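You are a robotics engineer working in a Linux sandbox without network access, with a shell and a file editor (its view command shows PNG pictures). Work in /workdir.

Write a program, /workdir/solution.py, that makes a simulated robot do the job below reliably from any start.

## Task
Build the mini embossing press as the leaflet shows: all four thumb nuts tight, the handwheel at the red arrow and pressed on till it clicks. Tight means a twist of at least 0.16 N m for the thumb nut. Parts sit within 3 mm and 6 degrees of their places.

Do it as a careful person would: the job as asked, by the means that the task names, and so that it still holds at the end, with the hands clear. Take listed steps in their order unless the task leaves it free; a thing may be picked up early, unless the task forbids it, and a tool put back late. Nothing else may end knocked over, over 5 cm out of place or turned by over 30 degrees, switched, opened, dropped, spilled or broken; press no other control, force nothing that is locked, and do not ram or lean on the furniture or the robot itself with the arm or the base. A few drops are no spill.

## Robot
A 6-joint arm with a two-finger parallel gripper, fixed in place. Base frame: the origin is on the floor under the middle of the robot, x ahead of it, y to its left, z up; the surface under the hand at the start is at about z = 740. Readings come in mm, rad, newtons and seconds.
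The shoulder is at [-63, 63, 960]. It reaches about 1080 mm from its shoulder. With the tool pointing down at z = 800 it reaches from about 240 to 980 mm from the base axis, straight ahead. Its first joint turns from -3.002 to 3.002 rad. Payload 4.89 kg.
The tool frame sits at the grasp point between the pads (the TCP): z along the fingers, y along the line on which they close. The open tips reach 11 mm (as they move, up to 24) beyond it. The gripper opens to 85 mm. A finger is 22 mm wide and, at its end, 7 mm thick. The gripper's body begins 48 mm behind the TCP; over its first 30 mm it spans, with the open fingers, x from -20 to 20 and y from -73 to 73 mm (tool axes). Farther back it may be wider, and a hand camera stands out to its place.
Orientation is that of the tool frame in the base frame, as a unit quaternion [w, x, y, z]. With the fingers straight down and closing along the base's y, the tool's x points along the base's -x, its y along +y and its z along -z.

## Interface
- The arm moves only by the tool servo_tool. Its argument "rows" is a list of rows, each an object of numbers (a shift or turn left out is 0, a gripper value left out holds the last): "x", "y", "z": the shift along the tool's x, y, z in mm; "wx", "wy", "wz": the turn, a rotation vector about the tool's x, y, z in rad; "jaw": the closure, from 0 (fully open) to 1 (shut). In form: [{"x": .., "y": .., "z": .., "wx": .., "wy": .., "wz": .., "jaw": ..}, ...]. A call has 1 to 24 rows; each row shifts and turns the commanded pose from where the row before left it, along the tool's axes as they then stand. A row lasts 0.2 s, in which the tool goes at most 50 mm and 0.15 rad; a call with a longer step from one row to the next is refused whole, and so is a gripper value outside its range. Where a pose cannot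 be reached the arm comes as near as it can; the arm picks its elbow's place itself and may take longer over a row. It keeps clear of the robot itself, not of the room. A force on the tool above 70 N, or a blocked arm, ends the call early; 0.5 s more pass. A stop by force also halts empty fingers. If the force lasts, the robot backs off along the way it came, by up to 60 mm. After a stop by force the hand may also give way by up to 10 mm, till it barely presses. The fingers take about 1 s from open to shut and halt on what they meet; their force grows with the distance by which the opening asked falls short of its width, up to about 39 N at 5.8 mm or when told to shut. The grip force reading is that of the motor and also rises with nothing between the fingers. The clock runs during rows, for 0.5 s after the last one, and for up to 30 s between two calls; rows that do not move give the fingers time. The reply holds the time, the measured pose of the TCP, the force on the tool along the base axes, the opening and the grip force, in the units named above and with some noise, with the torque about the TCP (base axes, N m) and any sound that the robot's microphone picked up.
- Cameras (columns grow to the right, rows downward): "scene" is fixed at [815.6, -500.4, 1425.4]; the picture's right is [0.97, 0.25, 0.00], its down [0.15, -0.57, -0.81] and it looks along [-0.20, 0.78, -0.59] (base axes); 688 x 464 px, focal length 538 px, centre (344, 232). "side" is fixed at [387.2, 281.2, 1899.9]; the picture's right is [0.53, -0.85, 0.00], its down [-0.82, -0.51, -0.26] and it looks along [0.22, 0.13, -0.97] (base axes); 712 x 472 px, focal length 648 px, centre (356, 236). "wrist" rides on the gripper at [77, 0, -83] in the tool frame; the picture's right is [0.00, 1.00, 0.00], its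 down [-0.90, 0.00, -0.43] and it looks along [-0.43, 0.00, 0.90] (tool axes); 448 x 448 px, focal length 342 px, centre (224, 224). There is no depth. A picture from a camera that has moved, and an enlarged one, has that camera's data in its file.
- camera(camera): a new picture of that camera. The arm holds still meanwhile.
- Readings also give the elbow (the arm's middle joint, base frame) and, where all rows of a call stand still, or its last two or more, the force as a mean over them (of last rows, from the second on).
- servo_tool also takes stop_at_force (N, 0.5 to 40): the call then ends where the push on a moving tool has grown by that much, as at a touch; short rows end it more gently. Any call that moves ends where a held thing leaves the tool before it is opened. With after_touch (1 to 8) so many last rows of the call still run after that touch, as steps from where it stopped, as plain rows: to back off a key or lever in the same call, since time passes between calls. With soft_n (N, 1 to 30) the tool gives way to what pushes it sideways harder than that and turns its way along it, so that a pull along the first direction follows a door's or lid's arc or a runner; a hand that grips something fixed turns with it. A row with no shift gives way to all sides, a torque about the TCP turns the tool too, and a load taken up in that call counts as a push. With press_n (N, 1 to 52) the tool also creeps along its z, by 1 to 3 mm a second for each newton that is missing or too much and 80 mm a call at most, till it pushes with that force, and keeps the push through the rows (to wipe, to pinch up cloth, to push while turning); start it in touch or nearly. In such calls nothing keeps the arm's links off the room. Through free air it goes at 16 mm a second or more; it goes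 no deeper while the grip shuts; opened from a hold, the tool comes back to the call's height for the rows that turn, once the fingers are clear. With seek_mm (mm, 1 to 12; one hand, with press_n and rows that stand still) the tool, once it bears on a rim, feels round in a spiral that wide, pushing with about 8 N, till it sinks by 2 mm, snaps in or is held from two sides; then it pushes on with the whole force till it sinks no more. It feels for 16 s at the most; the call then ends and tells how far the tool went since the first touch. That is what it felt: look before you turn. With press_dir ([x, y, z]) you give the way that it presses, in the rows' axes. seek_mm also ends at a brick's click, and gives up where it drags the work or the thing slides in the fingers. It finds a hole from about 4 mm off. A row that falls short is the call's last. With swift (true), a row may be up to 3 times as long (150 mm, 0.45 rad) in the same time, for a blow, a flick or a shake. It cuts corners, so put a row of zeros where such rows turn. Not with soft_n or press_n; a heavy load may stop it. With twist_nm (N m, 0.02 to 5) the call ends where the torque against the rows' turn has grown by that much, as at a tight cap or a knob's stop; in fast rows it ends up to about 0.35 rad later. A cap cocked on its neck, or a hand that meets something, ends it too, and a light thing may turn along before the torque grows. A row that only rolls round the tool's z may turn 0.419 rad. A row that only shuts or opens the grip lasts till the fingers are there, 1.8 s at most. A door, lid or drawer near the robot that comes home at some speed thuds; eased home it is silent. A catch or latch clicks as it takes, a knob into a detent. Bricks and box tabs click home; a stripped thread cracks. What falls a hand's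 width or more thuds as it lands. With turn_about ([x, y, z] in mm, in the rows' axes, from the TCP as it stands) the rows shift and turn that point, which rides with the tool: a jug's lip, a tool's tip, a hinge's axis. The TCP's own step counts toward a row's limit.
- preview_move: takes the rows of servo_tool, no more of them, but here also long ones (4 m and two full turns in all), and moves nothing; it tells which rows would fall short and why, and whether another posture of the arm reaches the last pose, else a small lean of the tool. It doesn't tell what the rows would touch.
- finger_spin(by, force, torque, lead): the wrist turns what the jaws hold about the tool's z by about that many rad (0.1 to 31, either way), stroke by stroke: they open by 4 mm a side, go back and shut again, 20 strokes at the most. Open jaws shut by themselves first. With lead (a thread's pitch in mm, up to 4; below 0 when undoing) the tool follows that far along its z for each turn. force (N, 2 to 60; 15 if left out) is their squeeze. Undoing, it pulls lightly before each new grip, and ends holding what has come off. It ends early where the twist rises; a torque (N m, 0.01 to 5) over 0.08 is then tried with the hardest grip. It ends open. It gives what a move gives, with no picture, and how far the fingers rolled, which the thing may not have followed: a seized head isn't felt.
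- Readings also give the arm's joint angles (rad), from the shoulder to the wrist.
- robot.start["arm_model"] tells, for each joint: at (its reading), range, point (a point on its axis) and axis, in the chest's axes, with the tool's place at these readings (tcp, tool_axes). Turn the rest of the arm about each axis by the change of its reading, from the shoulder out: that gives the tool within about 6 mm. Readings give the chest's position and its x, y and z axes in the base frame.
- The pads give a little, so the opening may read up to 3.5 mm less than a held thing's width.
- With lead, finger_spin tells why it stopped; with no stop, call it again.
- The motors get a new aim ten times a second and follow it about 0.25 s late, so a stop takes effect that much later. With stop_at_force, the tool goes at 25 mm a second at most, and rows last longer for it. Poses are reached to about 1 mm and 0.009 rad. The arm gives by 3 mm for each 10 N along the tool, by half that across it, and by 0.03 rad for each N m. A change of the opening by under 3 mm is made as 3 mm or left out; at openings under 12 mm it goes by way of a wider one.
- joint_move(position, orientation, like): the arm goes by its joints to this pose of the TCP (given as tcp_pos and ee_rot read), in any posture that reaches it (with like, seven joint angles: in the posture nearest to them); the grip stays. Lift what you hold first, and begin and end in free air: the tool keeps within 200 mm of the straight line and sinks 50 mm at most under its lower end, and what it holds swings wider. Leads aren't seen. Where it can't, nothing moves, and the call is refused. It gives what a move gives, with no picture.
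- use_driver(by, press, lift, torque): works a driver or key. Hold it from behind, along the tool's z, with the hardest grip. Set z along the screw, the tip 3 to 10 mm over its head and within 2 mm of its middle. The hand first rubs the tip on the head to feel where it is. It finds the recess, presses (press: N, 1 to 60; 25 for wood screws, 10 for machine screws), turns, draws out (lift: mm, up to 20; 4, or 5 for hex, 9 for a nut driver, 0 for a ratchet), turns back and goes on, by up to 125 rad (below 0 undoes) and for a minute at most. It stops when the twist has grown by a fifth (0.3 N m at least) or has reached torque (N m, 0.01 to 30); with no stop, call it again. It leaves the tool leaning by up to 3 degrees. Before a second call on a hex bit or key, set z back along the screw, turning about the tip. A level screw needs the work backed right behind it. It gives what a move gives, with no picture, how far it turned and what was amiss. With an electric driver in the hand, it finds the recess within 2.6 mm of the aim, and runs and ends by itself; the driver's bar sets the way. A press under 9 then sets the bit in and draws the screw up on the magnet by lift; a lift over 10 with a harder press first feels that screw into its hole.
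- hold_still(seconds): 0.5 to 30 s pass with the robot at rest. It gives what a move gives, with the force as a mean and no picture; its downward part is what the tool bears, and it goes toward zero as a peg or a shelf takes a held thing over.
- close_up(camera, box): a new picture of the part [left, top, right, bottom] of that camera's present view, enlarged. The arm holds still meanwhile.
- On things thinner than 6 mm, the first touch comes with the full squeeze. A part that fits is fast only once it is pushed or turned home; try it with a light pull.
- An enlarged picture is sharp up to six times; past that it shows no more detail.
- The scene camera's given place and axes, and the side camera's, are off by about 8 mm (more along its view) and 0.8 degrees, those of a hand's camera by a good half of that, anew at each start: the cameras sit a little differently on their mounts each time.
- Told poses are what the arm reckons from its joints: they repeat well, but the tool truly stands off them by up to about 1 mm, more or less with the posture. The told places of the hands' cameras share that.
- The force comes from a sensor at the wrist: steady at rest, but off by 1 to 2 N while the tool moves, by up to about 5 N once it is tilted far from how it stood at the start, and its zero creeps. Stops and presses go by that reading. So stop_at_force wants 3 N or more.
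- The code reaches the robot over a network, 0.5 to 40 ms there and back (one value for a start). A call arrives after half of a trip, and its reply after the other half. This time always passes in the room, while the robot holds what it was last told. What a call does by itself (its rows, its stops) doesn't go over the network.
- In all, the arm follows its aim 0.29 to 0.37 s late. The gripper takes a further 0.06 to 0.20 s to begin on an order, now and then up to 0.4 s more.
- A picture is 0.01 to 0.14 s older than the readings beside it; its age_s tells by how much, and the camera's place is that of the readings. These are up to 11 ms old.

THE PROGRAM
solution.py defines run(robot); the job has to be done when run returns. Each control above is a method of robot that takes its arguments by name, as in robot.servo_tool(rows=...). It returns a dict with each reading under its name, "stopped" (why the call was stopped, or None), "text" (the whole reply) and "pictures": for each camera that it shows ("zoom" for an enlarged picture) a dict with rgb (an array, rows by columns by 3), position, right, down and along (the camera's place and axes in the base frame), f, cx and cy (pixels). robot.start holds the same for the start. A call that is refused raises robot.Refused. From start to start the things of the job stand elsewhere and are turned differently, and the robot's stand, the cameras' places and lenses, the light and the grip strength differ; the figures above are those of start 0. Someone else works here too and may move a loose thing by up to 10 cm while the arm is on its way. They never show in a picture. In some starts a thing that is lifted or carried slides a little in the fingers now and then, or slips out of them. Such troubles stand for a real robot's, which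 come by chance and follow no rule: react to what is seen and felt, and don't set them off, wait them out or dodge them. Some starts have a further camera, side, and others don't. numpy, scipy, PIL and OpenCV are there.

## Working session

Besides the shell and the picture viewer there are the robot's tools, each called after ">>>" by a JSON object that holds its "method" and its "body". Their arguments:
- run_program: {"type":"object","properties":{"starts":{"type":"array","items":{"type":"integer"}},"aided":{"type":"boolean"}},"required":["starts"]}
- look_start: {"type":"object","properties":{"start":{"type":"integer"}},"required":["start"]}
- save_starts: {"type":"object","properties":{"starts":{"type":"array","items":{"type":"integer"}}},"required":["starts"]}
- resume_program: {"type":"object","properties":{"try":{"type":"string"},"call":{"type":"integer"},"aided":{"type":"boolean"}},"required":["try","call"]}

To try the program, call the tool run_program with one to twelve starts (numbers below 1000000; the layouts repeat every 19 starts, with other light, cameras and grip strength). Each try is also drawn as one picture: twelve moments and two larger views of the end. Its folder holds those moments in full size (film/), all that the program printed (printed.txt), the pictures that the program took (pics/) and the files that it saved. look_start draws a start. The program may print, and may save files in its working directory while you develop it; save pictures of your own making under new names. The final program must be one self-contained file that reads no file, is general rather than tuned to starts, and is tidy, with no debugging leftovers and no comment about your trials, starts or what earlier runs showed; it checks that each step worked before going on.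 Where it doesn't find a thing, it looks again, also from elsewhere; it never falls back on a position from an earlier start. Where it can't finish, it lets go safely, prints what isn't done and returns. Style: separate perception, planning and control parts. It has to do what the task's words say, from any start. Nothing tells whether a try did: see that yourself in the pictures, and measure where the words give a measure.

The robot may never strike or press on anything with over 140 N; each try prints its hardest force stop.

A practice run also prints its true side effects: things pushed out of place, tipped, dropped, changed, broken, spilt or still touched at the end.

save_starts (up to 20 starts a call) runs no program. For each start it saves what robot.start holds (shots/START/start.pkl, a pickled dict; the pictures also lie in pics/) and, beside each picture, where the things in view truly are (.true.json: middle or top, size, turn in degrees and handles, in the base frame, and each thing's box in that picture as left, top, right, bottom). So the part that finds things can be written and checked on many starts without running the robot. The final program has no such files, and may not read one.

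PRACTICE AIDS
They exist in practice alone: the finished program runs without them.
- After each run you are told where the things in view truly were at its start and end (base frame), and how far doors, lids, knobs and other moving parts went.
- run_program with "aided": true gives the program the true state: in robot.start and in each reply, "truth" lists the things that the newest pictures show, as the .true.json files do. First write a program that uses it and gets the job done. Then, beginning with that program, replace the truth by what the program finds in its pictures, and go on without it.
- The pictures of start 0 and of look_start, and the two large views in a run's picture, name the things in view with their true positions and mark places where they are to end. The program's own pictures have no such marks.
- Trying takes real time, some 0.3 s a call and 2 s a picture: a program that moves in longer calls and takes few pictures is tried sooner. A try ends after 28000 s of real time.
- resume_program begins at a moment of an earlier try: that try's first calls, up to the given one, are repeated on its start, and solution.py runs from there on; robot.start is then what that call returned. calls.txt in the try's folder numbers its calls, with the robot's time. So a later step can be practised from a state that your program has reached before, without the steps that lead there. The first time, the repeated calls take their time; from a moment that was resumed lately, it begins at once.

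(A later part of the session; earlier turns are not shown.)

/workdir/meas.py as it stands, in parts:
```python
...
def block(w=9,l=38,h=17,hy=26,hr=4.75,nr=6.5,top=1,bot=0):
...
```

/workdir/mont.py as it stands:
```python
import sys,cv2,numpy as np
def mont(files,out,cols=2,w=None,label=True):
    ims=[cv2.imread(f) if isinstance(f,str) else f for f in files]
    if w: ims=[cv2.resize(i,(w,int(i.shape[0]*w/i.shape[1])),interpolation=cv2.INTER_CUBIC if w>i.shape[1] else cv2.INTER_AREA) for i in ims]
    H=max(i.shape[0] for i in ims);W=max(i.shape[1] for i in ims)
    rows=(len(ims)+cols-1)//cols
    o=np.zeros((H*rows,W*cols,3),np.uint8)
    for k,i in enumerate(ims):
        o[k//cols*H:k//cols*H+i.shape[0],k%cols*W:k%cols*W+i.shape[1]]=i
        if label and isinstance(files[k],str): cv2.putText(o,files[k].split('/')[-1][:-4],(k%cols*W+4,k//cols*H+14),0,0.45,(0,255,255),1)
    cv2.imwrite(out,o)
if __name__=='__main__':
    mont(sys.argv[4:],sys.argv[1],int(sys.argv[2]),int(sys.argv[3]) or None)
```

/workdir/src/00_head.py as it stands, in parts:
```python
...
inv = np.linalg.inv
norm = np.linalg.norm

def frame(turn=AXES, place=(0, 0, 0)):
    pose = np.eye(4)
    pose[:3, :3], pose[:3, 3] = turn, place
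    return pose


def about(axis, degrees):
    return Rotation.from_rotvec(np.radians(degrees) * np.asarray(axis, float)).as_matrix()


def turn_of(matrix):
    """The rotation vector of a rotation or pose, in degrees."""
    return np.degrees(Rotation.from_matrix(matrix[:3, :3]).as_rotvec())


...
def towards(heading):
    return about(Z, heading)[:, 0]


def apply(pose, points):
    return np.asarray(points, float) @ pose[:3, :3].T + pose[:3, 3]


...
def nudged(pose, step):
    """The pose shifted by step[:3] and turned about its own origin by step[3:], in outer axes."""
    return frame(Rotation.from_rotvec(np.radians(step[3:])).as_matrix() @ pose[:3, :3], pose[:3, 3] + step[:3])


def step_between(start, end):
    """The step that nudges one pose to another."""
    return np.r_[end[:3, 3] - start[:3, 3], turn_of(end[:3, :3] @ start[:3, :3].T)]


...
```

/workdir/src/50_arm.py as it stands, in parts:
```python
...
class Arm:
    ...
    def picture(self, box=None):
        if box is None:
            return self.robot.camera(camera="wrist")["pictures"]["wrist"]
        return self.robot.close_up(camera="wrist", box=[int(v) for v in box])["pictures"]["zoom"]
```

View /workdir/v/a.png

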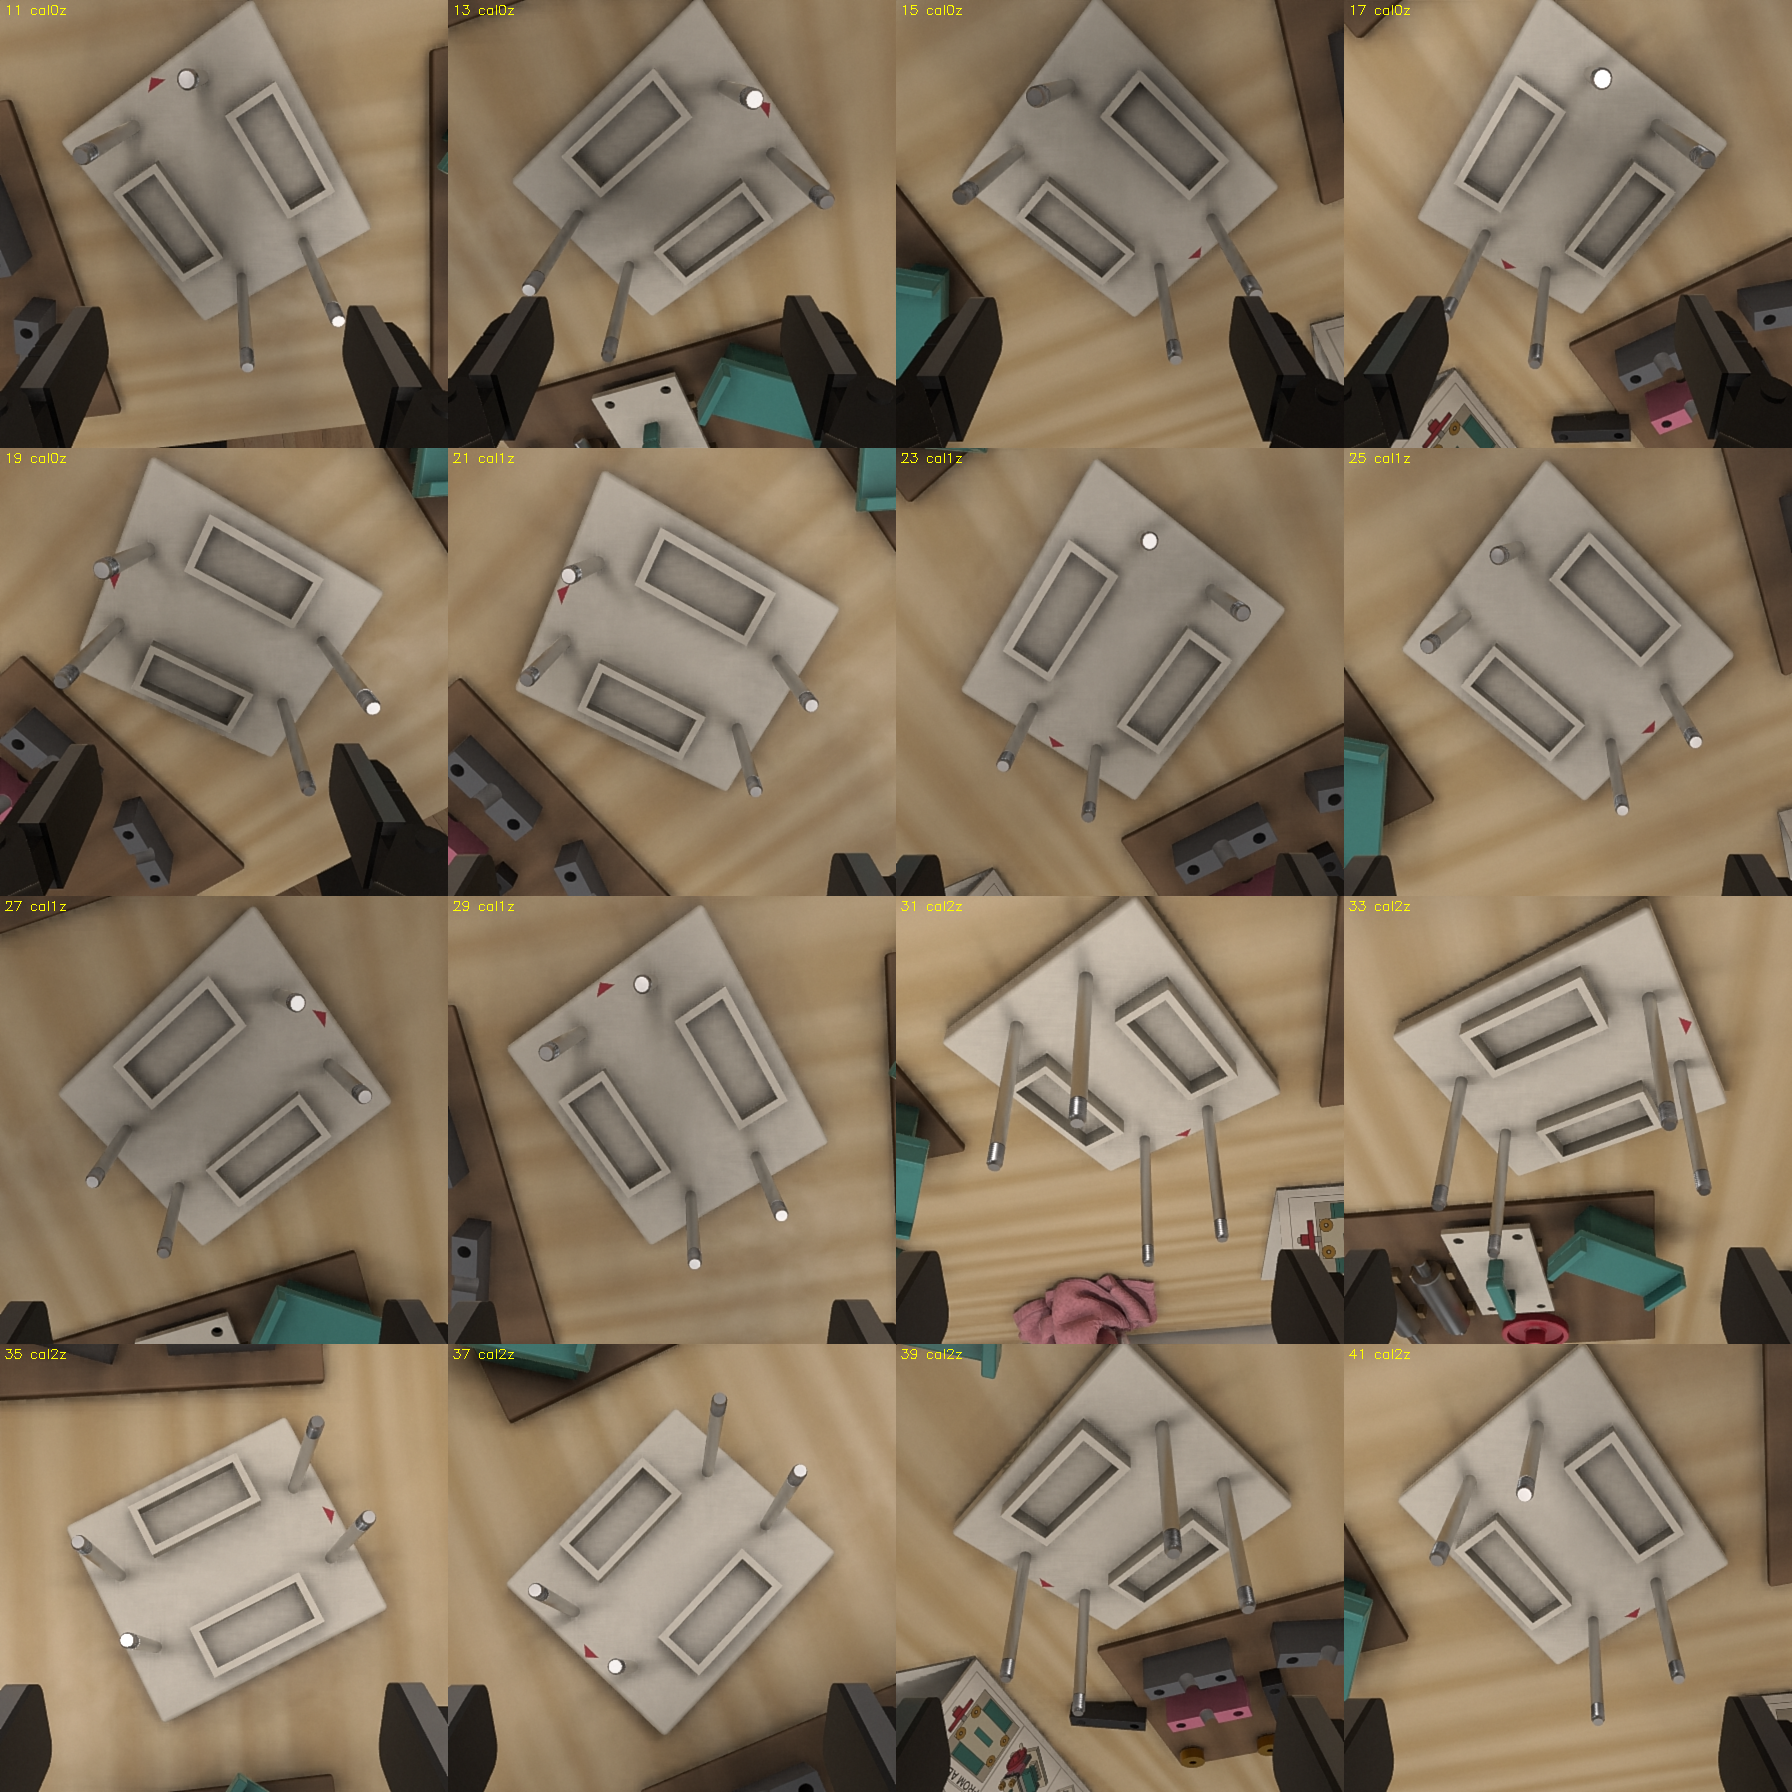

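```bash
cd /workdir && cat > src/10_shapes.py <<'E'
# ======================================================================================
# Models
# ======================================================================================

class Shape:
    """A rigid thing as convex bodies, with samples along the edges that show in a picture.

    An edge sample has a centre, a tangent, a rounding radius and the normals of the two faces
    that meet there. The side of a rod counts as four fully rounded edges.
    """

    def __init__(self, spacing=3.0):
        self.spacing = spacing
        self.bodies, self.corners, self.samples, self.labels = [], [], [], []

    def edge(self, centres, tangents, first, second, length, radius=0.0):
        columns = [np.broadcast_to(v, centres.shape) for v in (centres, tangents, first, second)]
        self.samples.append(np.column_stack(columns + [np.full((len(centres), 2), (radius, length / len(centres)))]))
        self.labels += [len(self.samples)] * len(centres)

    def line(self, start, end, first, second, radius=0.0):
        start, run = np.array(start, float), np.subtract(end, start)
        count = max(2, int(norm(run) / self.spacing + 0.37))
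        self.edge(start + np.outer((np.arange(count) + 0.5) / count, run), run / norm(run), first, second,
                  norm(run), radius)

    def arc(self, centre, axis, radius, hole=False, span=(0, 360), rounding=0.0):
        """The round edge of a face with this normal; its angles start from the next axis."""
        first = np.roll(np.abs(axis), 1)
        length = radius * np.radians(span[1] - span[0])
        count = max(int((span[1] - span[0]) / 18), int(length / self.spacing + 0.37))
        angles = np.radians(span[0] + (span[1] - span[0]) * (np.arange(count) + 0.5) / count)
        outward = np.outer(np.cos(angles), first) + np.outer(np.sin(angles), np.roll(first, 1))
        side = -outward if hole else outward
        self.edge(centre + radius * outward - rounding * (side + axis), np.cross(axis, outward), axis, side,
                  length, rounding)

    def polygon(self, corners, normal, hole=False):
        """The straight edges around a face, or around a hole in it."""
        corners = np.array(corners, float)
        for start, end in zip(corners, np.roll(corners, 1, axis=0)):
            side = np.cross(end - start, normal) / norm(end - start)
            side *= np.sign(side @ (start - corners.mean(0))) * (-1 if hole else 1)
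            self.line(start, end, normal, side)

    def body(self, normals, corners, rounding=0.0):
        self.corners.append(np.array(corners, float))
        self.bodies.append(np.column_stack([normals, 0.3 * rounding - (self.corners[-1] @ normals.T).max(0)]))

    def box(self, xs, ys, zs, rounding=0.0, edges=True):
        limits = np.sort([xs, ys, zs], axis=1)
        self.body(np.r_[AXES, -AXES], list(itertools.product(*limits)), rounding)
        centre, half = limits.mean(1), np.ptp(limits, axis=1) / 2 - rounding
        for k, a, b in itertools.product(range(3 if edges else 0), (-1, 1), (-1, 1)):
            first, second = a * AXES[k - 1], b * AXES[k - 2]
            middle, along = centre + (first + second) * half, AXES[k] * half
            self.line(middle - along, middle + along, first, second, rounding)

    def rod(self, centre, axis, radius, ends, rounding=0.0, edges=True):
        first = np.roll(axis, 1)
        ring = np.array([about(axis, 30 * k) @ first for k in range(12)])
        ends = [centre + axis * end for end in sorted(ends)]
        self.body(np.r_[ring @ about(axis, 15), [axis, -axis]], [end + radius * r for end in ends for r in ring],
                  rounding)
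        if edges:
            self.arc(ends[0], -axis, radius, rounding=rounding)
            self.arc(ends[1], axis, radius, rounding=rounding)
            for k in range(0, 12, 3):
                self.line(ends[0] + rounding * axis, ends[1] - rounding * axis, ring[k], ring[k - 3], radius)

    def finish(self):
        """Drops the edge samples that other bodies cover."""
        samples = np.concatenate(self.samples or [np.zeros((0, 14))])
        first, second = samples[:, 6:9], samples[:, 9:12]
        surface = samples[:, :3] + samples[:, 12:13] * unit(first + second)
        self.solid = Solid(self.bodies)
        keep = ~(self.solid.holds(surface + 0.4 * first - 0.2 * second)
                 | self.solid.holds(surface + 0.4 * second - 0.2 * first))
        self.samples, self.labels = samples[keep], np.array(self.labels)[keep]
        self.hull = np.concatenate(self.corners)
        self.middle = (self.hull.min(0) + self.hull.max(0)) / 2
        self.radius = norm(self.hull - self.middle, axis=1).max()
        return self


class Solid:
    """A union of convex bodies, each a set of planes with outward normals."""

    def __init__(self, bodies):
        self.bodies = list(bodies)
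        self.planes = np.concatenate(self.bodies).astype(np.float32)
        self.starts = np.cumsum([0] + [len(planes) for planes in self.bodies[:-1]])

    def moved(self, pose, grown=0.0):
        return [planes @ inv(pose) - [0, 0, 0, grown] for planes in self.bodies]

    def heights(self, points):
        return self.planes[:, :3] @ np.asarray(points, np.float32).T + self.planes[:, 3:]

    def distance(self, points):
        """A lower bound on each point's distance; negative inside."""
        return np.maximum.reduceat(self.heights(points), self.starts).min(0)

    def holds(self, points):
        return self.distance(points) < 0

    def hides(self, points, eye):
        """Whether a body lies between each point and the eye."""
        here, there = self.heights(points), self.heights([eye])
        with np.errstate(divide="ignore", invalid="ignore"):
            crossing = here / (here - there)
        enter = np.where(here > 0, np.where(there > 0, 2, crossing), 0)
        leave = np.where((there > 0) & (here <= 0), crossing, 1)
        return (np.maximum.reduceat(enter, self.starts) < np.minimum.reduceat(leave, self.starts)).any(0)


POSTS = np.array([(x, y, 0) for x in (-66, 66) for y in (-27, 27)], float)
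D = dict(bx=85, by=75, bz=16, br=1.5, sy=45, sox=40, soy=18, six=35.3, siy=13.3, sz=28, pr=4, pz=107, tr=3.2, tz=121, px=66, py=27,
         ax0=77.2, ax1=83.2, aw=6, az=16.2, thr=3.9, thz=118,
         kx=9, ky=38, kh=4.7, kn=6.5, kp=27, kz=17, cz=9, knz=0.0,
         rr=15, rx=54.5, jr=6, jx=76, lx=92, sr=5, sx=106, ro=0.5,
         fx=35, fy=13, fz=41, tx=54, ty=26, tt=47.5, ex=48.5, ez=61, to=0.8, ey=26,
         lpx=78, lpy=40, lpz=6, lph=4.7, hx=33, hy=8, hz0=27, hz1=37, ho=2.5, hlx=25, hly=6,
         nr=13.5, nz0=-4.5, nz1=7.5, nc=8, nh=4.3, ncz=-7.5,
         wr=40, wz=13, wi=34, ww=4, whr=12, whz=28, wp=33, wpr=6, wpz=34, wo=1, who=2)


def base_shape():
    shape = Shape()
    shape.box((-D["bx"], D["bx"]), (-D["by"], D["by"]), (0, D["bz"]), D["br"])
    for y in (-D["sy"], D["sy"]):
        shape.box((-D["sox"], D["sox"]), (y - D["soy"], y + D["soy"]), (D["bz"], D["sz"]))
        shape.polygon([(a * D["six"], y + b * D["siy"], D["sz"]) for a, b in ((1, 1), (-1, 1), (-1, -1), (1, -1))], Z, True)
    for post in POSTS / [66, 27, 1] * [D["px"], D["py"], 0]:
        shape.rod(post, Z, D["pr"], (D["bz"], D["thz"]))
        shape.rod(post, Z, D["tr"], (D["thz"], D["tz"]))
    shape.polygon([(D["ax0"], -D["aw"], D["az"]), (D["ax0"], D["aw"], D["az"]), (D["ax1"], 0, D["az"])], Z, True)
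    return shape.finish()


def block_shape(half, notches):
    """A bearing block of this half height, notched on top (1) or beneath (-1)."""
    shape = Shape(2.5)
    kx, ky, kn = D["kx"], D["ky"], D["kn"]
    shape.box((-kx, kx), (-ky, ky), (-half, half), edges=False)
    for a, b in itertools.product((-1, 1), repeat=2):
        shape.line((a * kx, b * ky, -half), (a * kx, b * ky, half), a * X, b * Y)
        shape.line((-kx, a * ky, b * half), (kx, a * ky, b * half), a * Y, b * Z)
        shape.arc((0, a * D["kp"], b * half), b * Z, D["kh"], hole=True)
        for end in (-1, 1):
            shape.line((a * kx, end * kn * (b in notches), b * half), (a * kx, end * ky, b * half), a * X, b * Z)
        if b in notches:
            shape.line((-kx, a * kn, b * half), (kx, a * kn, b * half), -a * Y, b * Z)
            shape.arc((a * kx, 0, b * (half + D["knz"])), a * X, kn, hole=True, span=(90 + 90 * b, 270 + 90 * b))
    return shape.finish()


def roller_shape(long):
    shape = Shape()
    shape.rod(0, X, D["rr"], (-D["rx"], D["rx"]), D["ro"])
    shape.rod(0, X, D["jr"], (-D["jx"], -D["rx"]))
    shape.rod(0, X, D["jr"], (D["rx"], D["lx"] if long else D["jx"]))
    if long:
        shape.rod(0, X, D["sr"], (D["lx"], D["sx"]))
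    return shape.finish()


def feed_shape():
    shape = Shape()
    shape.box((-D["fx"], D["fx"]), (-D["fy"], D["fy"]), (0, D["fz"]), D["to"])
    shape.box((-D["tx"], D["tx"]), (-D["ty"], D["ty"]), (D["fz"], D["tt"]), D["to"])
    for side in (-1, 1):
        shape.box((side * D["ex"], side * D["tx"]), (-D["ey"], D["ey"]), (D["tt"] - 1, D["ez"]), D["to"])
    return shape.finish()


def plate_shape():
    shape = Shape()
    shape.box((-D["lpx"], D["lpx"]), (-D["lpy"], D["lpy"]), (0, D["lpz"]))
    for post in POSTS:
        shape.arc(post + D["lpz"] * Z, Z, D["lph"], hole=True)
    shape.box((-D["hx"], D["hx"]), (-D["hy"], D["hy"]), (D["hz0"], D["hz1"]), D["ho"])
    for side in (-1, 1):
        shape.box((side * D["hlx"], side * D["hx"]), (-D["hly"], D["hly"]), (D["lpz"], D["hz0"]), edges=False)
    return shape.finish()


def nut_shape():
    shape = Shape(1.7)
    shape.rod(0, Z, D["nr"], (D["nz0"], D["nz1"]), edges=False)
    for height, normal in ((D["nz0"], -Z), (D["nz1"], Z)):
        shape.polygon([D["nr"] * towards(30 * k) + height * Z for k in range(12)], normal)
    for k in range(12):
        corner = (D["nr"] - 0.1) * towards(30 * k)
        shape.line(corner + D["nz0"] * Z, corner + D["nz1"] * Z, towards(30 * k - 15), towards(30 * k + 15), 0.1)
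    shape.rod(0, Z, D["nc"], (D["ncz"], D["nz0"]))
    shape.arc(D["nz1"] * Z, Z, D["nh"], hole=True)
    shape.arc(D["ncz"] * Z, -Z, D["nh"], hole=True)
    return shape.finish()


def wheel_shape():
    shape = Shape()
    shape.rod(0, Z, D["wr"], (0, D["wz"]), D["wo"])
    shape.arc(D["wz"] * Z, Z, D["wi"], hole=True)
    shape.rod(0, Z, D["whr"], (D["wz"], D["whz"]), D["who"])
    shape.rod(D["wp"] * X, Z, D["wpr"], (D["wz"], D["wpz"]), 1.0)
    return shape.finish()


FULL_OPENING = 85.2


def tip_reach(width):
    """How far the finger tips stand beyond the TCP at this opening."""
    return np.sqrt(57.15 ** 2 - (width / 2 - 4.9) ** 2) - 32.55


def hand_shape(width):
    """The gripper with its camera, in the tool frame."""
    shape, tip, half = Shape(), tip_reach(width), width / 2
    for side in (-1, 1):
        shape.box((-11, 11), (side * half, side * (half + 7.5)), (tip - 38, tip), edges=False)
        shape.box((-8, 8), (side * half, side * (half + 14)), (tip - 38, tip - 4), edges=False)
        shape.box((-13.5, 13.5), (side * (half + 1), side * (half + 32)), (tip - 62, tip - 37), edges=False)
        shape.box((-19.5, 19.5), (side * 5, side * (half + 14)), (-80, tip - 38), edges=False)
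        shape.box((-14, 14), (side * 30, side * (55 + 0.42 * half)), (-92, tip - 48), edges=False)
    shape.box((-20, 20), (-42, 42), (-92, -48), edges=False)
    shape.rod(0, Z, 39, (-175, -72), edges=False)
    shape.box((-56, -30), (-18, 18), (-122, -78), edges=False)
    shape.box((30, 101), (-15, 15), (-120, -75), edges=False)
    return shape.finish()
E
cat > src/20_views.py <<'E'
# ======================================================================================
# Perception
# ======================================================================================

def camera_pose(picture):
    axes = Rotation.from_matrix(np.column_stack([picture[name] for name in ("right", "down", "along")]))
    return frame(axes.as_matrix(), picture["position"])


def sample(image, pixels):
    pixels = pixels.astype(np.float32)
    return cv2.remap(image, pixels[..., 0], pixels[..., 1], cv2.INTER_LINEAR, borderMode=cv2.BORDER_REPLICATE)


class View:
    """A picture with its camera and the hand that stands in front of it."""

    def __init__(self, picture, error=np.eye(4), tool=None, width=FULL_OPENING):
        self.rgb = np.asarray(picture["rgb"], np.float32)
        self.told, self.error = camera_pose(picture), error
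        self.focal, self.centre = picture["f"], np.array([picture["cx"], picture["cy"]]) - 0.5
        self.size = np.array(self.rgb.shape[1::-1])
        self.tool, self.width = tool, width
        self.hand = hand_shape(width).solid.bodies[:-3]

    @property
    def pose(self):
        return self.told @ self.error

    @property
    def eye(self):
        return self.pose[:3, 3]

    def project(self, points):
        local = (points - self.eye) @ self.pose[:3, :3]
        return local[..., :2] / np.maximum(local[..., 2:], 1.0) * self.focal + self.centre

    def inside(self, pixels, border=4):
        return ((pixels > border) & (pixels < self.size - 1 - border)).all(-1)

    def hand_bodies(self, grown=1.5):
        return [] if self.tool is None else Solid(self.hand).moved(self.tool, grown)


@dataclass
class Outline:
    """The visible edge samples of a thing in one view."""
    view: View
    points: np.ndarray
    pixels: np.ndarray
    normals: np.ndarray
    gains: np.ndarray
    weights: np.ndarray
    rim: np.ndarray
    labels: np.ndarray

    def slopes(self, origin):
        """How far each sample moves along its normal, in pixels, per unit of a nudge about the origin."""
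        return np.column_stack([self.gains, np.radians(np.cross(self.points - origin, self.gains))])


def outline(shape, pose, view, blockers=(), stride=1):
    samples = shape.samples[::stride]
    eye = apply(inv(pose), view.eye)
    sight = unit(eye - samples[:, :3])
    facing = np.einsum("nij,nj->ni", samples[:, 6:12].reshape(-1, 2, 3), sight)
    rim = facing.min(1) < 0
    index = np.flatnonzero((facing.max(1) > 0) & (rim | (samples[:, 12] == 0) | (samples[:, 12] > 0.2) & (samples[:, 12] < 1.2)))
    samples, sight, rim, facing = samples[index], sight[index], rim[index], facing[index]
    tangents, bulge = samples[:, 3:6], unit(samples[:, 6:9] + samples[:, 9:12])
    across = np.cross(tangents, sight)
    weights = samples[:, 13] * stride * norm(across, axis=1)
    across = unit(across) * np.where((across * bulge).sum(1) < 0, -1, 1)[:, None]
    local = samples[:, :3] + samples[:, 12:13] * np.where(rim[:, None], across, bulge)
    points = apply(pose, local)
    pixels = view.project(points)
    seen = view.inside(pixels) & ~shape.solid.hides(local + 0.3 * (across * rim[:, None] + bulge) + sight, eye)
    blockers = view.hand_bodies() + list(blockers)
    if blockers and seen.any():
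        seen[seen] = ~Solid(blockers).hides(points[seen] + 2 * sight[seen] @ pose[:3, :3].T, view.eye)
    points, pixels, turn = points[seen], pixels[seen], pose[:3, :3]
    along = unit(view.project(points + 0.1 * tangents[seen] @ turn.T) - pixels)
    normals = along[:, ::-1] * [1, -1]
    gains = np.column_stack([((view.project(points + 0.01 * a) - pixels) * normals).sum(1) for a in AXES]) * 100
    sign = np.where((gains * (across[seen] @ turn.T)).sum(1) < 0, -1, 1)[:, None]
    weights = weights * np.where(rim | (samples[:, 12] == 0), 1, 0.3)
    return Outline(view, points, pixels, normals * sign, gains * sign, weights[seen], rim[seen],
                   shape.labels[::stride][index][seen])


def find_edges(line, reach, gate=None):
    """For each sample the nearby edge's offset along the normal, in pixels, and how clear it is."""
    steps = np.arange(-np.ceil(reach) - 3, np.ceil(reach) + 3.1, 0.5)
    places = line.pixels[:, None] + steps[:, None] * line.normals[:, None]
    sideways = line.normals[:, None, ::-1] * [1, -1]
    profile = sum(sample(line.view.rgb, places + k * sideways) for k in (-1, 0, 1)) / 3
    slope = norm(ndimage.gaussian_filter1d(profile, 1.0, axis=1, order=1), axis=2) * 2
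    level = profile.mean(2)[:, 1:-1]
    left, middle, right = slope[:, :-2], slope[:, 1:-1], slope[:, 2:]
    peak = (middle > left) & (middle >= right)
    offsets = steps[1:-1] + 0.25 * (left - right) / np.minimum(left - 2 * middle + right, -1e-6)
    contrast = middle / (2.0 + 0.025 * level)
    clarity = peak * contrast ** 2 / (1 + contrast ** 2) * np.sqrt(middle / (middle.max(1, keepdims=True) + 1e-6))
    if gate is not None:
        clarity *= sample(gate, places[:, 1:-1] - 2.0 * line.normals[:, None])
    best = np.arange(len(slope)), (clarity * np.exp(-(steps[1:-1] / reach) ** 2)).argmax(1)
    return np.where(peak[best], offsets[best], 0), clarity[best]
E
python - <<'E'
s=open('/workdir/src/00_head.py').read()
s=s.replace('''def frame(turn''','''def unit(vectors):
    return vectors / np.maximum(norm(vectors, axis=-1, keepdims=True), 1e-9)


def frame(turn''')
open('/workdir/src/00_head.py','w').write(s)
E
cat > dev.py <<'E'
import glob,pickle,time,sys,os
os.environ.setdefault('OMP_NUM_THREADS','1');os.environ.setdefault('OPENBLAS_NUM_THREADS','1')
for _f in sorted(glob.glob('/workdir/src/[0-9]*.py')): exec(compile(open(_f).read(),_f,'exec'))
from mont import mont
np.set_printoptions(precision=2,suppress=True,linewidth=170)
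def load(run):
    d=pickle.load(open(glob.glob(f'/workdir/runs/{run}*/log.pkl')[0],'rb'))
    return d['log'] if isinstance(d,dict) else d
def draw(view,lines,up=2,res=None,text=None):
    im=cv2.resize(np.clip(view.rgb,0,255).astype(np.uint8)[...,::-1],None,fx=up,fy=up,interpolation=cv2.INTER_CUBIC)
    for k,l in enumerate(lines):
        for i,p in enumerate(l.pixels):
            col=(0,255,0) if l.rim[i] else (255,200,0)
            if res is not None and not (abs(res[k][0][i])<1 and res[k][1][i]>0.3): col=(0,0,255)
            cv2.circle(im,tuple(int(v) for v in np.round(((p+.5)*up-.5)*16)),12,col,-1,cv2.LINE_AA,4)
    if text: cv2.putText(im,text,(4,14),0,0.5,(0,255,255),1)
    return im
E
python - <<'E'
from dev import *
log=load('017_start0')
seen={}
for e in log:
    for t in e['truth']: seen[t['name'],tuple(t['centre'])]=t
for t in seen.values(): print(t)
print(np.load('he0.npy'))
E
```

```text
{'name': 'press base', 'centre': [682.0, 397.0, 801.0], 'size': [170.0, 150.0, 121.0], 'yaw': 69.0, 'tilt': 0, 'foot_top_z': [740.0, 861.0]}
{'name': 'foot bearing', 'centre': [486.0, 443.0, 765.0], 'size': [18.0, 76.0, 34.0], 'yaw': -64.0, 'tilt': 0, 'foot_top_z': [748.0, 782.0]}
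{'name': 'foot bearing', 'centre': [570.0, 516.0, 765.0], 'size': [18.0, 76.0, 34.0], 'yaw': -45.0, 'tilt': 0, 'foot_top_z': [748.0, 782.0]}
{'name': 'double bearing', 'centre': [325.0, 420.0, 749.0], 'size': [18.0, 76.0, 34.0], 'yaw': -135.0, 'tilt': 90, 'foot_top_z': [740.0, 758.0]}
{'name': 'double bearing', 'centre': [528.0, 559.0, 765.0], 'size': [18.0, 76.0, 34.0], 'yaw': -45.0, 'tilt': 0, 'foot_top_z': [748.0, 782.0]}
{'name': 'bearing cap', 'centre': [463.0, 535.0, 757.0], 'size': [18.0, 76.0, 18.0], 'yaw': -135.0, 'tilt': 0, 'foot_top_z': [748.0, 766.0]}
{'name': 'bearing cap', 'centre': [598.0, 632.0, 753.0], 'size': [18.0, 76.0, 18.0], 'yaw': -65.0, 'tilt': 7, 'foot_top_z': [740.0, 767.0]}
{'name': 'long drive roller', 'centre': [753.0, 36.0, 763.0], 'size': [30.0, 30.0, 182.0], 'yaw': 49.0, 'tilt': 90, 'foot_top_z': [747.0, 779.0]}
{'name': 'short idle roller', 'centre': [779.0, 89.0, 763.0], 'size': [30.0, 30.0, 152.0], 'yaw': 49.0, 'tilt': 90, 'foot_top_z': [747.0, 779.0]}
{'name': 'feed table', 'centre': [833.0, 290.0, 779.0], 'size': [108.0, 52.0, 61.0], 'yaw': -170.0, 'tilt': 0, 'foot_top_z': [748.0, 809.0]}
{'name': 'feed table', 'centre': [1047.0, 320.0, 771.0], 'size': [108.0, 52.0, 61.0], 'yaw': -102.0, 'tilt': 0, 'foot_top_z': [740.0, 801.0]}
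{'name': 'handle plate', 'centre': [798.0, 170.0, 776.0], 'size': [156.0, 80.0, 37.0], 'yaw': -41.0, 'tilt': 0, 'foot_top_z': [758.0, 795.0]}
{'name': 'thumb nut', 'centre': [353.0, 528.0, 755.0], 'size': [27.0, 27.0, 15.0], 'yaw': -153.0, 'tilt': 0, 'foot_top_z': [748.0, 763.0]}
{'name': 'thumb nut', 'centre': [373.0, 571.0, 755.0], 'size': [27.0, 27.0, 15.0], 'yaw': -135.0, 'tilt': 0, 'foot_top_z': [748.0, 763.0]}
{'name': 'thumb nut', 'centre': [419.0, 617.0, 755.0], 'size': [27.0, 27.0, 15.0], 'yaw': -135.0, 'tilt': 0, 'foot_top_z': [748.0, 763.0]}
{'name': 'thumb nut', 'centre': [482.0, 673.0, 755.0], 'size': [27.0, 27.0, 15.0], 'yaw': 48.0, 'tilt': 0, 'foot_top_z': [748.0, 763.0]}
[ 4.1   6.64 -7.85 -0.   -0.01  0.  ]
```

```bash
cd /workdir && cat > src/22_fit.py <<'E'
@dataclass
class Fit:
    pose: np.ndarray
    support: float
    score: float
    spread: np.ndarray


def equations(shape, pose, view, reach, blockers=(), colours=None, slack=(0.15, 0.03)):
    """Normal equations for the nudge that lays the shape's edges on the picture's, and how well they lie now.

    The slack (mm, degrees) is how far the view as a whole may be off.
    """
    line = outline(shape, pose, view, blockers)
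    if len(line.points) < 4:
        return np.zeros((6, 6)), np.zeros(6), 0.0, 0.0
    scale = np.median(norm(line.gains, axis=1))
    reach = max(reach * scale, 1.5)
    offsets, clarity = find_edges(line, reach, view.likeness(colours) if colours else None)
    noise = np.hypot(0.45, 0.2 * scale)
    weights = line.weights / 3 * clarity / (1 + (offsets / max(noise, 0.45 * reach)) ** 2) ** 2 / noise ** 2
    slopes = line.slopes(pose[:3, 3])
    matrix, vector = slopes.T @ (slopes * weights[:, None]), slopes.T @ (weights * offsets)
    damping = inv(np.eye(6) + matrix * np.repeat(slack, 3) ** 2)
    hits = line.weights @ (clarity * np.exp(-0.5 * (offsets / (1.5 * noise)) ** 2))
    return damping @ matrix, damping @ vector, hits, line.weights.sum()


def refine(shape, pose, views, doubt, prior=None, blockers=(), colours=None, reaches=(2.0, 1.5, 1.0, 0.7, 0.7)):
    """Gauss-Newton fit of the edges; doubt is a 6x6 root of the covariance about the prior."""
    prior, stiffness = pose if prior is None else prior, inv(doubt @ doubt.T)
    for reach in reaches:
        matrix, vector, hits, total = map(sum, zip(*(equations(shape, pose, v, reach, blockers, colours) for v in views)))
        covariance = inv(matrix + stiffness)
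        pose = nudged(pose, covariance @ (vector + stiffness @ step_between(pose, prior)))
    return Fit(pose, hits / max(total, 1.0), hits - 0.3 * total, np.sqrt(np.diag(covariance)))


def calibrate(shape, pose, views, reaches=(2.0, 1.5, 1.0, 0.7, 0.7, 0.7)):
    """Fits a thing that stands level, and the hand camera's mounting error, to many views of it."""
    stiffness = np.diag(np.array([50, 50, 50, 0.05, 0.05, 50, 6, 6, 10, 0.6, 0.6, 0.6]) ** -2.0)
    error = views[0].error
    for reach in reaches:
        level = np.degrees(np.cross(pose[:3, 2], Z))
        matrix, vector = stiffness.copy(), stiffness @ np.r_[0, 0, 0, level, step_between(error, np.eye(4))]
        for view in views:
            part_matrix, part_vector, _, _ = equations(shape, pose, view, reach)
            turn = view.told[:3, :3]
            swing = np.radians(np.cross(turn.T, pose[:3, 3] - view.eye).T)
            link = np.column_stack([np.eye(6), -np.block([[turn, swing], [0 * turn, turn]])])
            matrix, vector = matrix + link.T @ part_matrix @ link, vector + link.T @ part_vector
        step = np.linalg.solve(matrix, vector)
        pose, error = nudged(pose, step[:6]), nudged(error, step[6:])
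        for view in views:
            view.error = error
    return pose, error
E
cat > t1.py <<'E'
from dev import *
def truth_things(log):
    seen={}
    for e in log:
        for t in e['truth']: seen[t['name'],tuple(t['centre'])]=t
    return list(seen.values())
if __name__=='__main__':
  for run in ('017_start0','017_start13'):
    log=load(run)
    t=[t for t in truth_things(log) if 'base' in t['name']][0];print(t)
    pose=frame(about(Z,t['yaw']),t['centre'][:2]+[740])
    sh=base_shape();print(len(sh.samples))
    views=[View(e['pic'],tool=e['tool'],width=e['width']) for e in log if e['tag'] in('cal0z','cal1z','cal2z')]
    t0=time.time()
    pose,err=calibrate(sh,pose,views,reaches=(10,10,8,6,4,3,2,1.5,1,.7,.7,.7))
    print(time.time()-t0,pose[:3,3],turn_of(pose),step_between(np.eye(4),err))
    pickle.dump((pose,err),open(f'v/cal_{run}.pkl','wb'))
    ims=[]
    for v in views:
        f=refine(sh,pose,[v],np.diag([3,3,3,1,1,1.]),reaches=(1,.7,.7,.7))
        f2=refine(sh,pose,[v],np.diag([3,3,3,.01,.01,1.]),reaches=(1,.7,.7,.7))
        print(step_between(pose,f.pose),round(f.support,2),step_between(pose,f2.pose)[[0,1,2,5]],f2.spread)
        l=outline(sh,pose,v);ims.append(draw(v,[l],2,[find_edges(l,2)]))
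    mont([ims[i] for i in (1,6,10,14)],f'v/{run}.png',2)
E
python t1.py
```

```text
{'name': 'press base', 'centre': [682.0, 397.0, 801.0], 'size': [170.0, 150.0, 121.0], 'yaw': 69.0, 'tilt': 0, 'foot_top_z': [740.0, 861.0]}
1606
1.596858263015747 [682.84 397.54 738.87] [-0.04 -0.09 69.39] [ 3.46  5.83 -7.05 -0.3  -0.48  0.14]
[ 0.11 -0.55 -0.67 -0.08  0.05 -0.07] 0.81 [ 0.13 -0.52 -0.61 -0.08] [0.15 0.15 0.18 0.01 0.01 0.04]
[-0.16 -0.13 -0.16 -0.05 -0.03  0.02] 0.87 [-0.17 -0.12 -0.13  0.02] [0.15 0.15 0.18 0.01 0.01 0.04]
[-0.23 -0.2   0.21  0.05  0.01  0.03] 0.87 [-0.22 -0.22  0.22  0.02] [0.15 0.15 0.18 0.01 0.01 0.04]
[-0.07 -0.02  0.1   0.09  0.05  0.18] 0.81 [-0.04 -0.05  0.15  0.17] [0.15 0.15 0.18 0.01 0.01 0.04]
[-0.22  0.08 -0.09 -0.02  0.1   0.13] 0.85 [-0.18  0.08 -0.01  0.13] [0.15 0.15 0.18 0.01 0.01 0.04]
[-0.11 -0.04 -0.22 -0.    0.08 -0.01] 0.84 [-0.08 -0.05 -0.15 -0.01] [0.15 0.15 0.19 0.01 0.01 0.04]
[ 0.17  0.06 -0.27  0.05 -0.02 -0.09] 0.81 [ 0.17  0.04 -0.22 -0.09] [0.15 0.15 0.19 0.01 0.01 0.04]
[ 0.23  0.07 -0.15  0.1  -0.   -0.01] 0.85 [ 0.23  0.05 -0.12 -0.03] [0.15 0.15 0.19 0.01 0.01 0.04]
[-0.09  0.22 -0.31  0.05 -0.02 -0.08] 0.85 [-0.1   0.21 -0.32 -0.09] [0.15 0.15 0.19 0.01 0.01 0.04]
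[ 0.36 -0.02 -0.2   0.03 -0.07 -0.06] 0.82 [ 0.33 -0.03 -0.26 -0.07] [0.15 0.15 0.2  0.01 0.01 0.04]
[-0.26 -0.05  0.51 -0.16  0.16  0.  ] 0.75 [-0.    0.17  0.25  0.02] [0.18 0.16 0.19 0.01 0.01 0.04]
[-0.14  0.45  0.65 -0.04 -0.07 -0.02] 0.79 [-0.21  0.49  0.7  -0.02] [0.16 0.16 0.18 0.01 0.01 0.04]
[-0.59 -0.02 -0.79  0.02  0.09 -0.02] 0.81 [-0.55 -0.03 -0.71 -0.03] [0.15 0.15 0.19 0.01 0.01 0.04]
[-0.07 -0.04 -0.55 -0.05  0.08 -0.06] 0.83 [-0.04 -0.03 -0.49 -0.04] [0.15 0.15 0.19 0.01 0.01 0.04]
[ 0.44 -0.45  0.45 -0.13 -0.16 -0.02] 0.72 [ 0.32 -0.33  0.36 -0.01] [0.16 0.18 0.2  0.01 0.01 0.04]
[ 0.25  0.05  0.3   0.06 -0.07  0.07] 0.8 [0.2  0.01 0.41 0.08] [0.16 0.15 0.19 0.01 0.01 0.04]
{'name': 'press base', 'centre': [746.0, 488.0, 801.0], 'size': [170.0, 150.0, 121.0], 'yaw': 163.0, 'tilt': 0, 'foot_top_z': [740.0, 861.0]}
1606
1.501509189605713 [746.11 487.84 739.43] [  0.04  -0.01 163.09] [  3.15  -0.84 -11.75  -0.65   0.06   0.21]
[-0.31 -0.54 -0.45 -0.1   0.14 -0.05] 0.87 [-0.25 -0.5  -0.33 -0.06] [0.15 0.15 0.17 0.01 0.01 0.04]
[-0.16 -0.03  0.2   0.01 -0.07  0.  ] 0.86 [-0.18 -0.03  0.21 -0.01] [0.15 0.15 0.18 0.01 0.01 0.04]
[-0.07  0.02  0.01 -0.01 -0.05 -0.03] 0.85 [-0.09  0.02  0.03 -0.02] [0.15 0.15 0.18 0.01 0.01 0.04]
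[-0.02 -0.11 -0.03  0.04  0.04  0.04] 0.88 [ 0.   -0.13 -0.02  0.04] [0.15 0.15 0.17 0.01 0.01 0.04]
[ 0.16  0.24  0.08  0.02 -0.    0.04] 0.82 [0.16 0.23 0.06 0.04] [0.15 0.15 0.18 0.01 0.01 0.04]
[ 0.06 -0.12  0.36  0.03 -0.02 -0.  ] 0.82 [ 0.06 -0.13  0.34 -0.  ] [0.15 0.15 0.19 0.01 0.01 0.04]
[ 0.13  0.19 -0.2   0.04 -0.01  0.  ] 0.86 [ 0.12  0.17 -0.17  0.01] [0.15 0.15 0.19 0.01 0.01 0.04]
[-0.13 -0.09  0.08 -0.05  0.01  0.03] 0.84 [-0.12 -0.07  0.05  0.03] [0.15 0.15 0.19 0.01 0.01 0.04]
[-0.08  0.06  0.09  0.05 -0.04  0.02] 0.84 [-0.09  0.04  0.07  0.01] [0.15 0.15 0.19 0.01 0.01 0.04]
[-0.13  0.03 -0.12  0.03 -0.01 -0.08] 0.86 [-0.13  0.02 -0.15 -0.08] [0.15 0.15 0.19 0.01 0.01 0.04]
[-0.1  -0.22  0.27 -0.06  0.1  -0.01] 0.77 [ 0.02 -0.16  0.22 -0.01] [0.17 0.16 0.19 0.01 0.01 0.04]
[ 0.52  0.26 -0.15  0.08 -0.03  0.05] 0.78 [ 0.5   0.24 -0.14  0.04] [0.17 0.16 0.19 0.01 0.01 0.04]
[-0.02 -0.03 -0.49  0.02 -0.07  0.03] 0.85 [-0.04 -0.04 -0.48  0.02] [0.15 0.15 0.19 0.01 0.01 0.04]
[-0.09 -0.01 -0.31  0.01 -0.05  0.01] 0.8 [-0.11 -0.01 -0.29  0.01] [0.15 0.15 0.19 0.01 0.01 0.04]
[ 0.55 -0.42  0.56 -0.11 -0.16  0.01] 0.76 [ 0.39 -0.23  0.36  0.03] [0.16 0.17 0.19 0.01 0.01 0.04]
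[ 0.07  0.28 -0.29  0.   -0.01 -0.04] 0.81 [ 0.07  0.29 -0.31 -0.05] [0.16 0.16 0.19 0.01 0.01 0.04]
```

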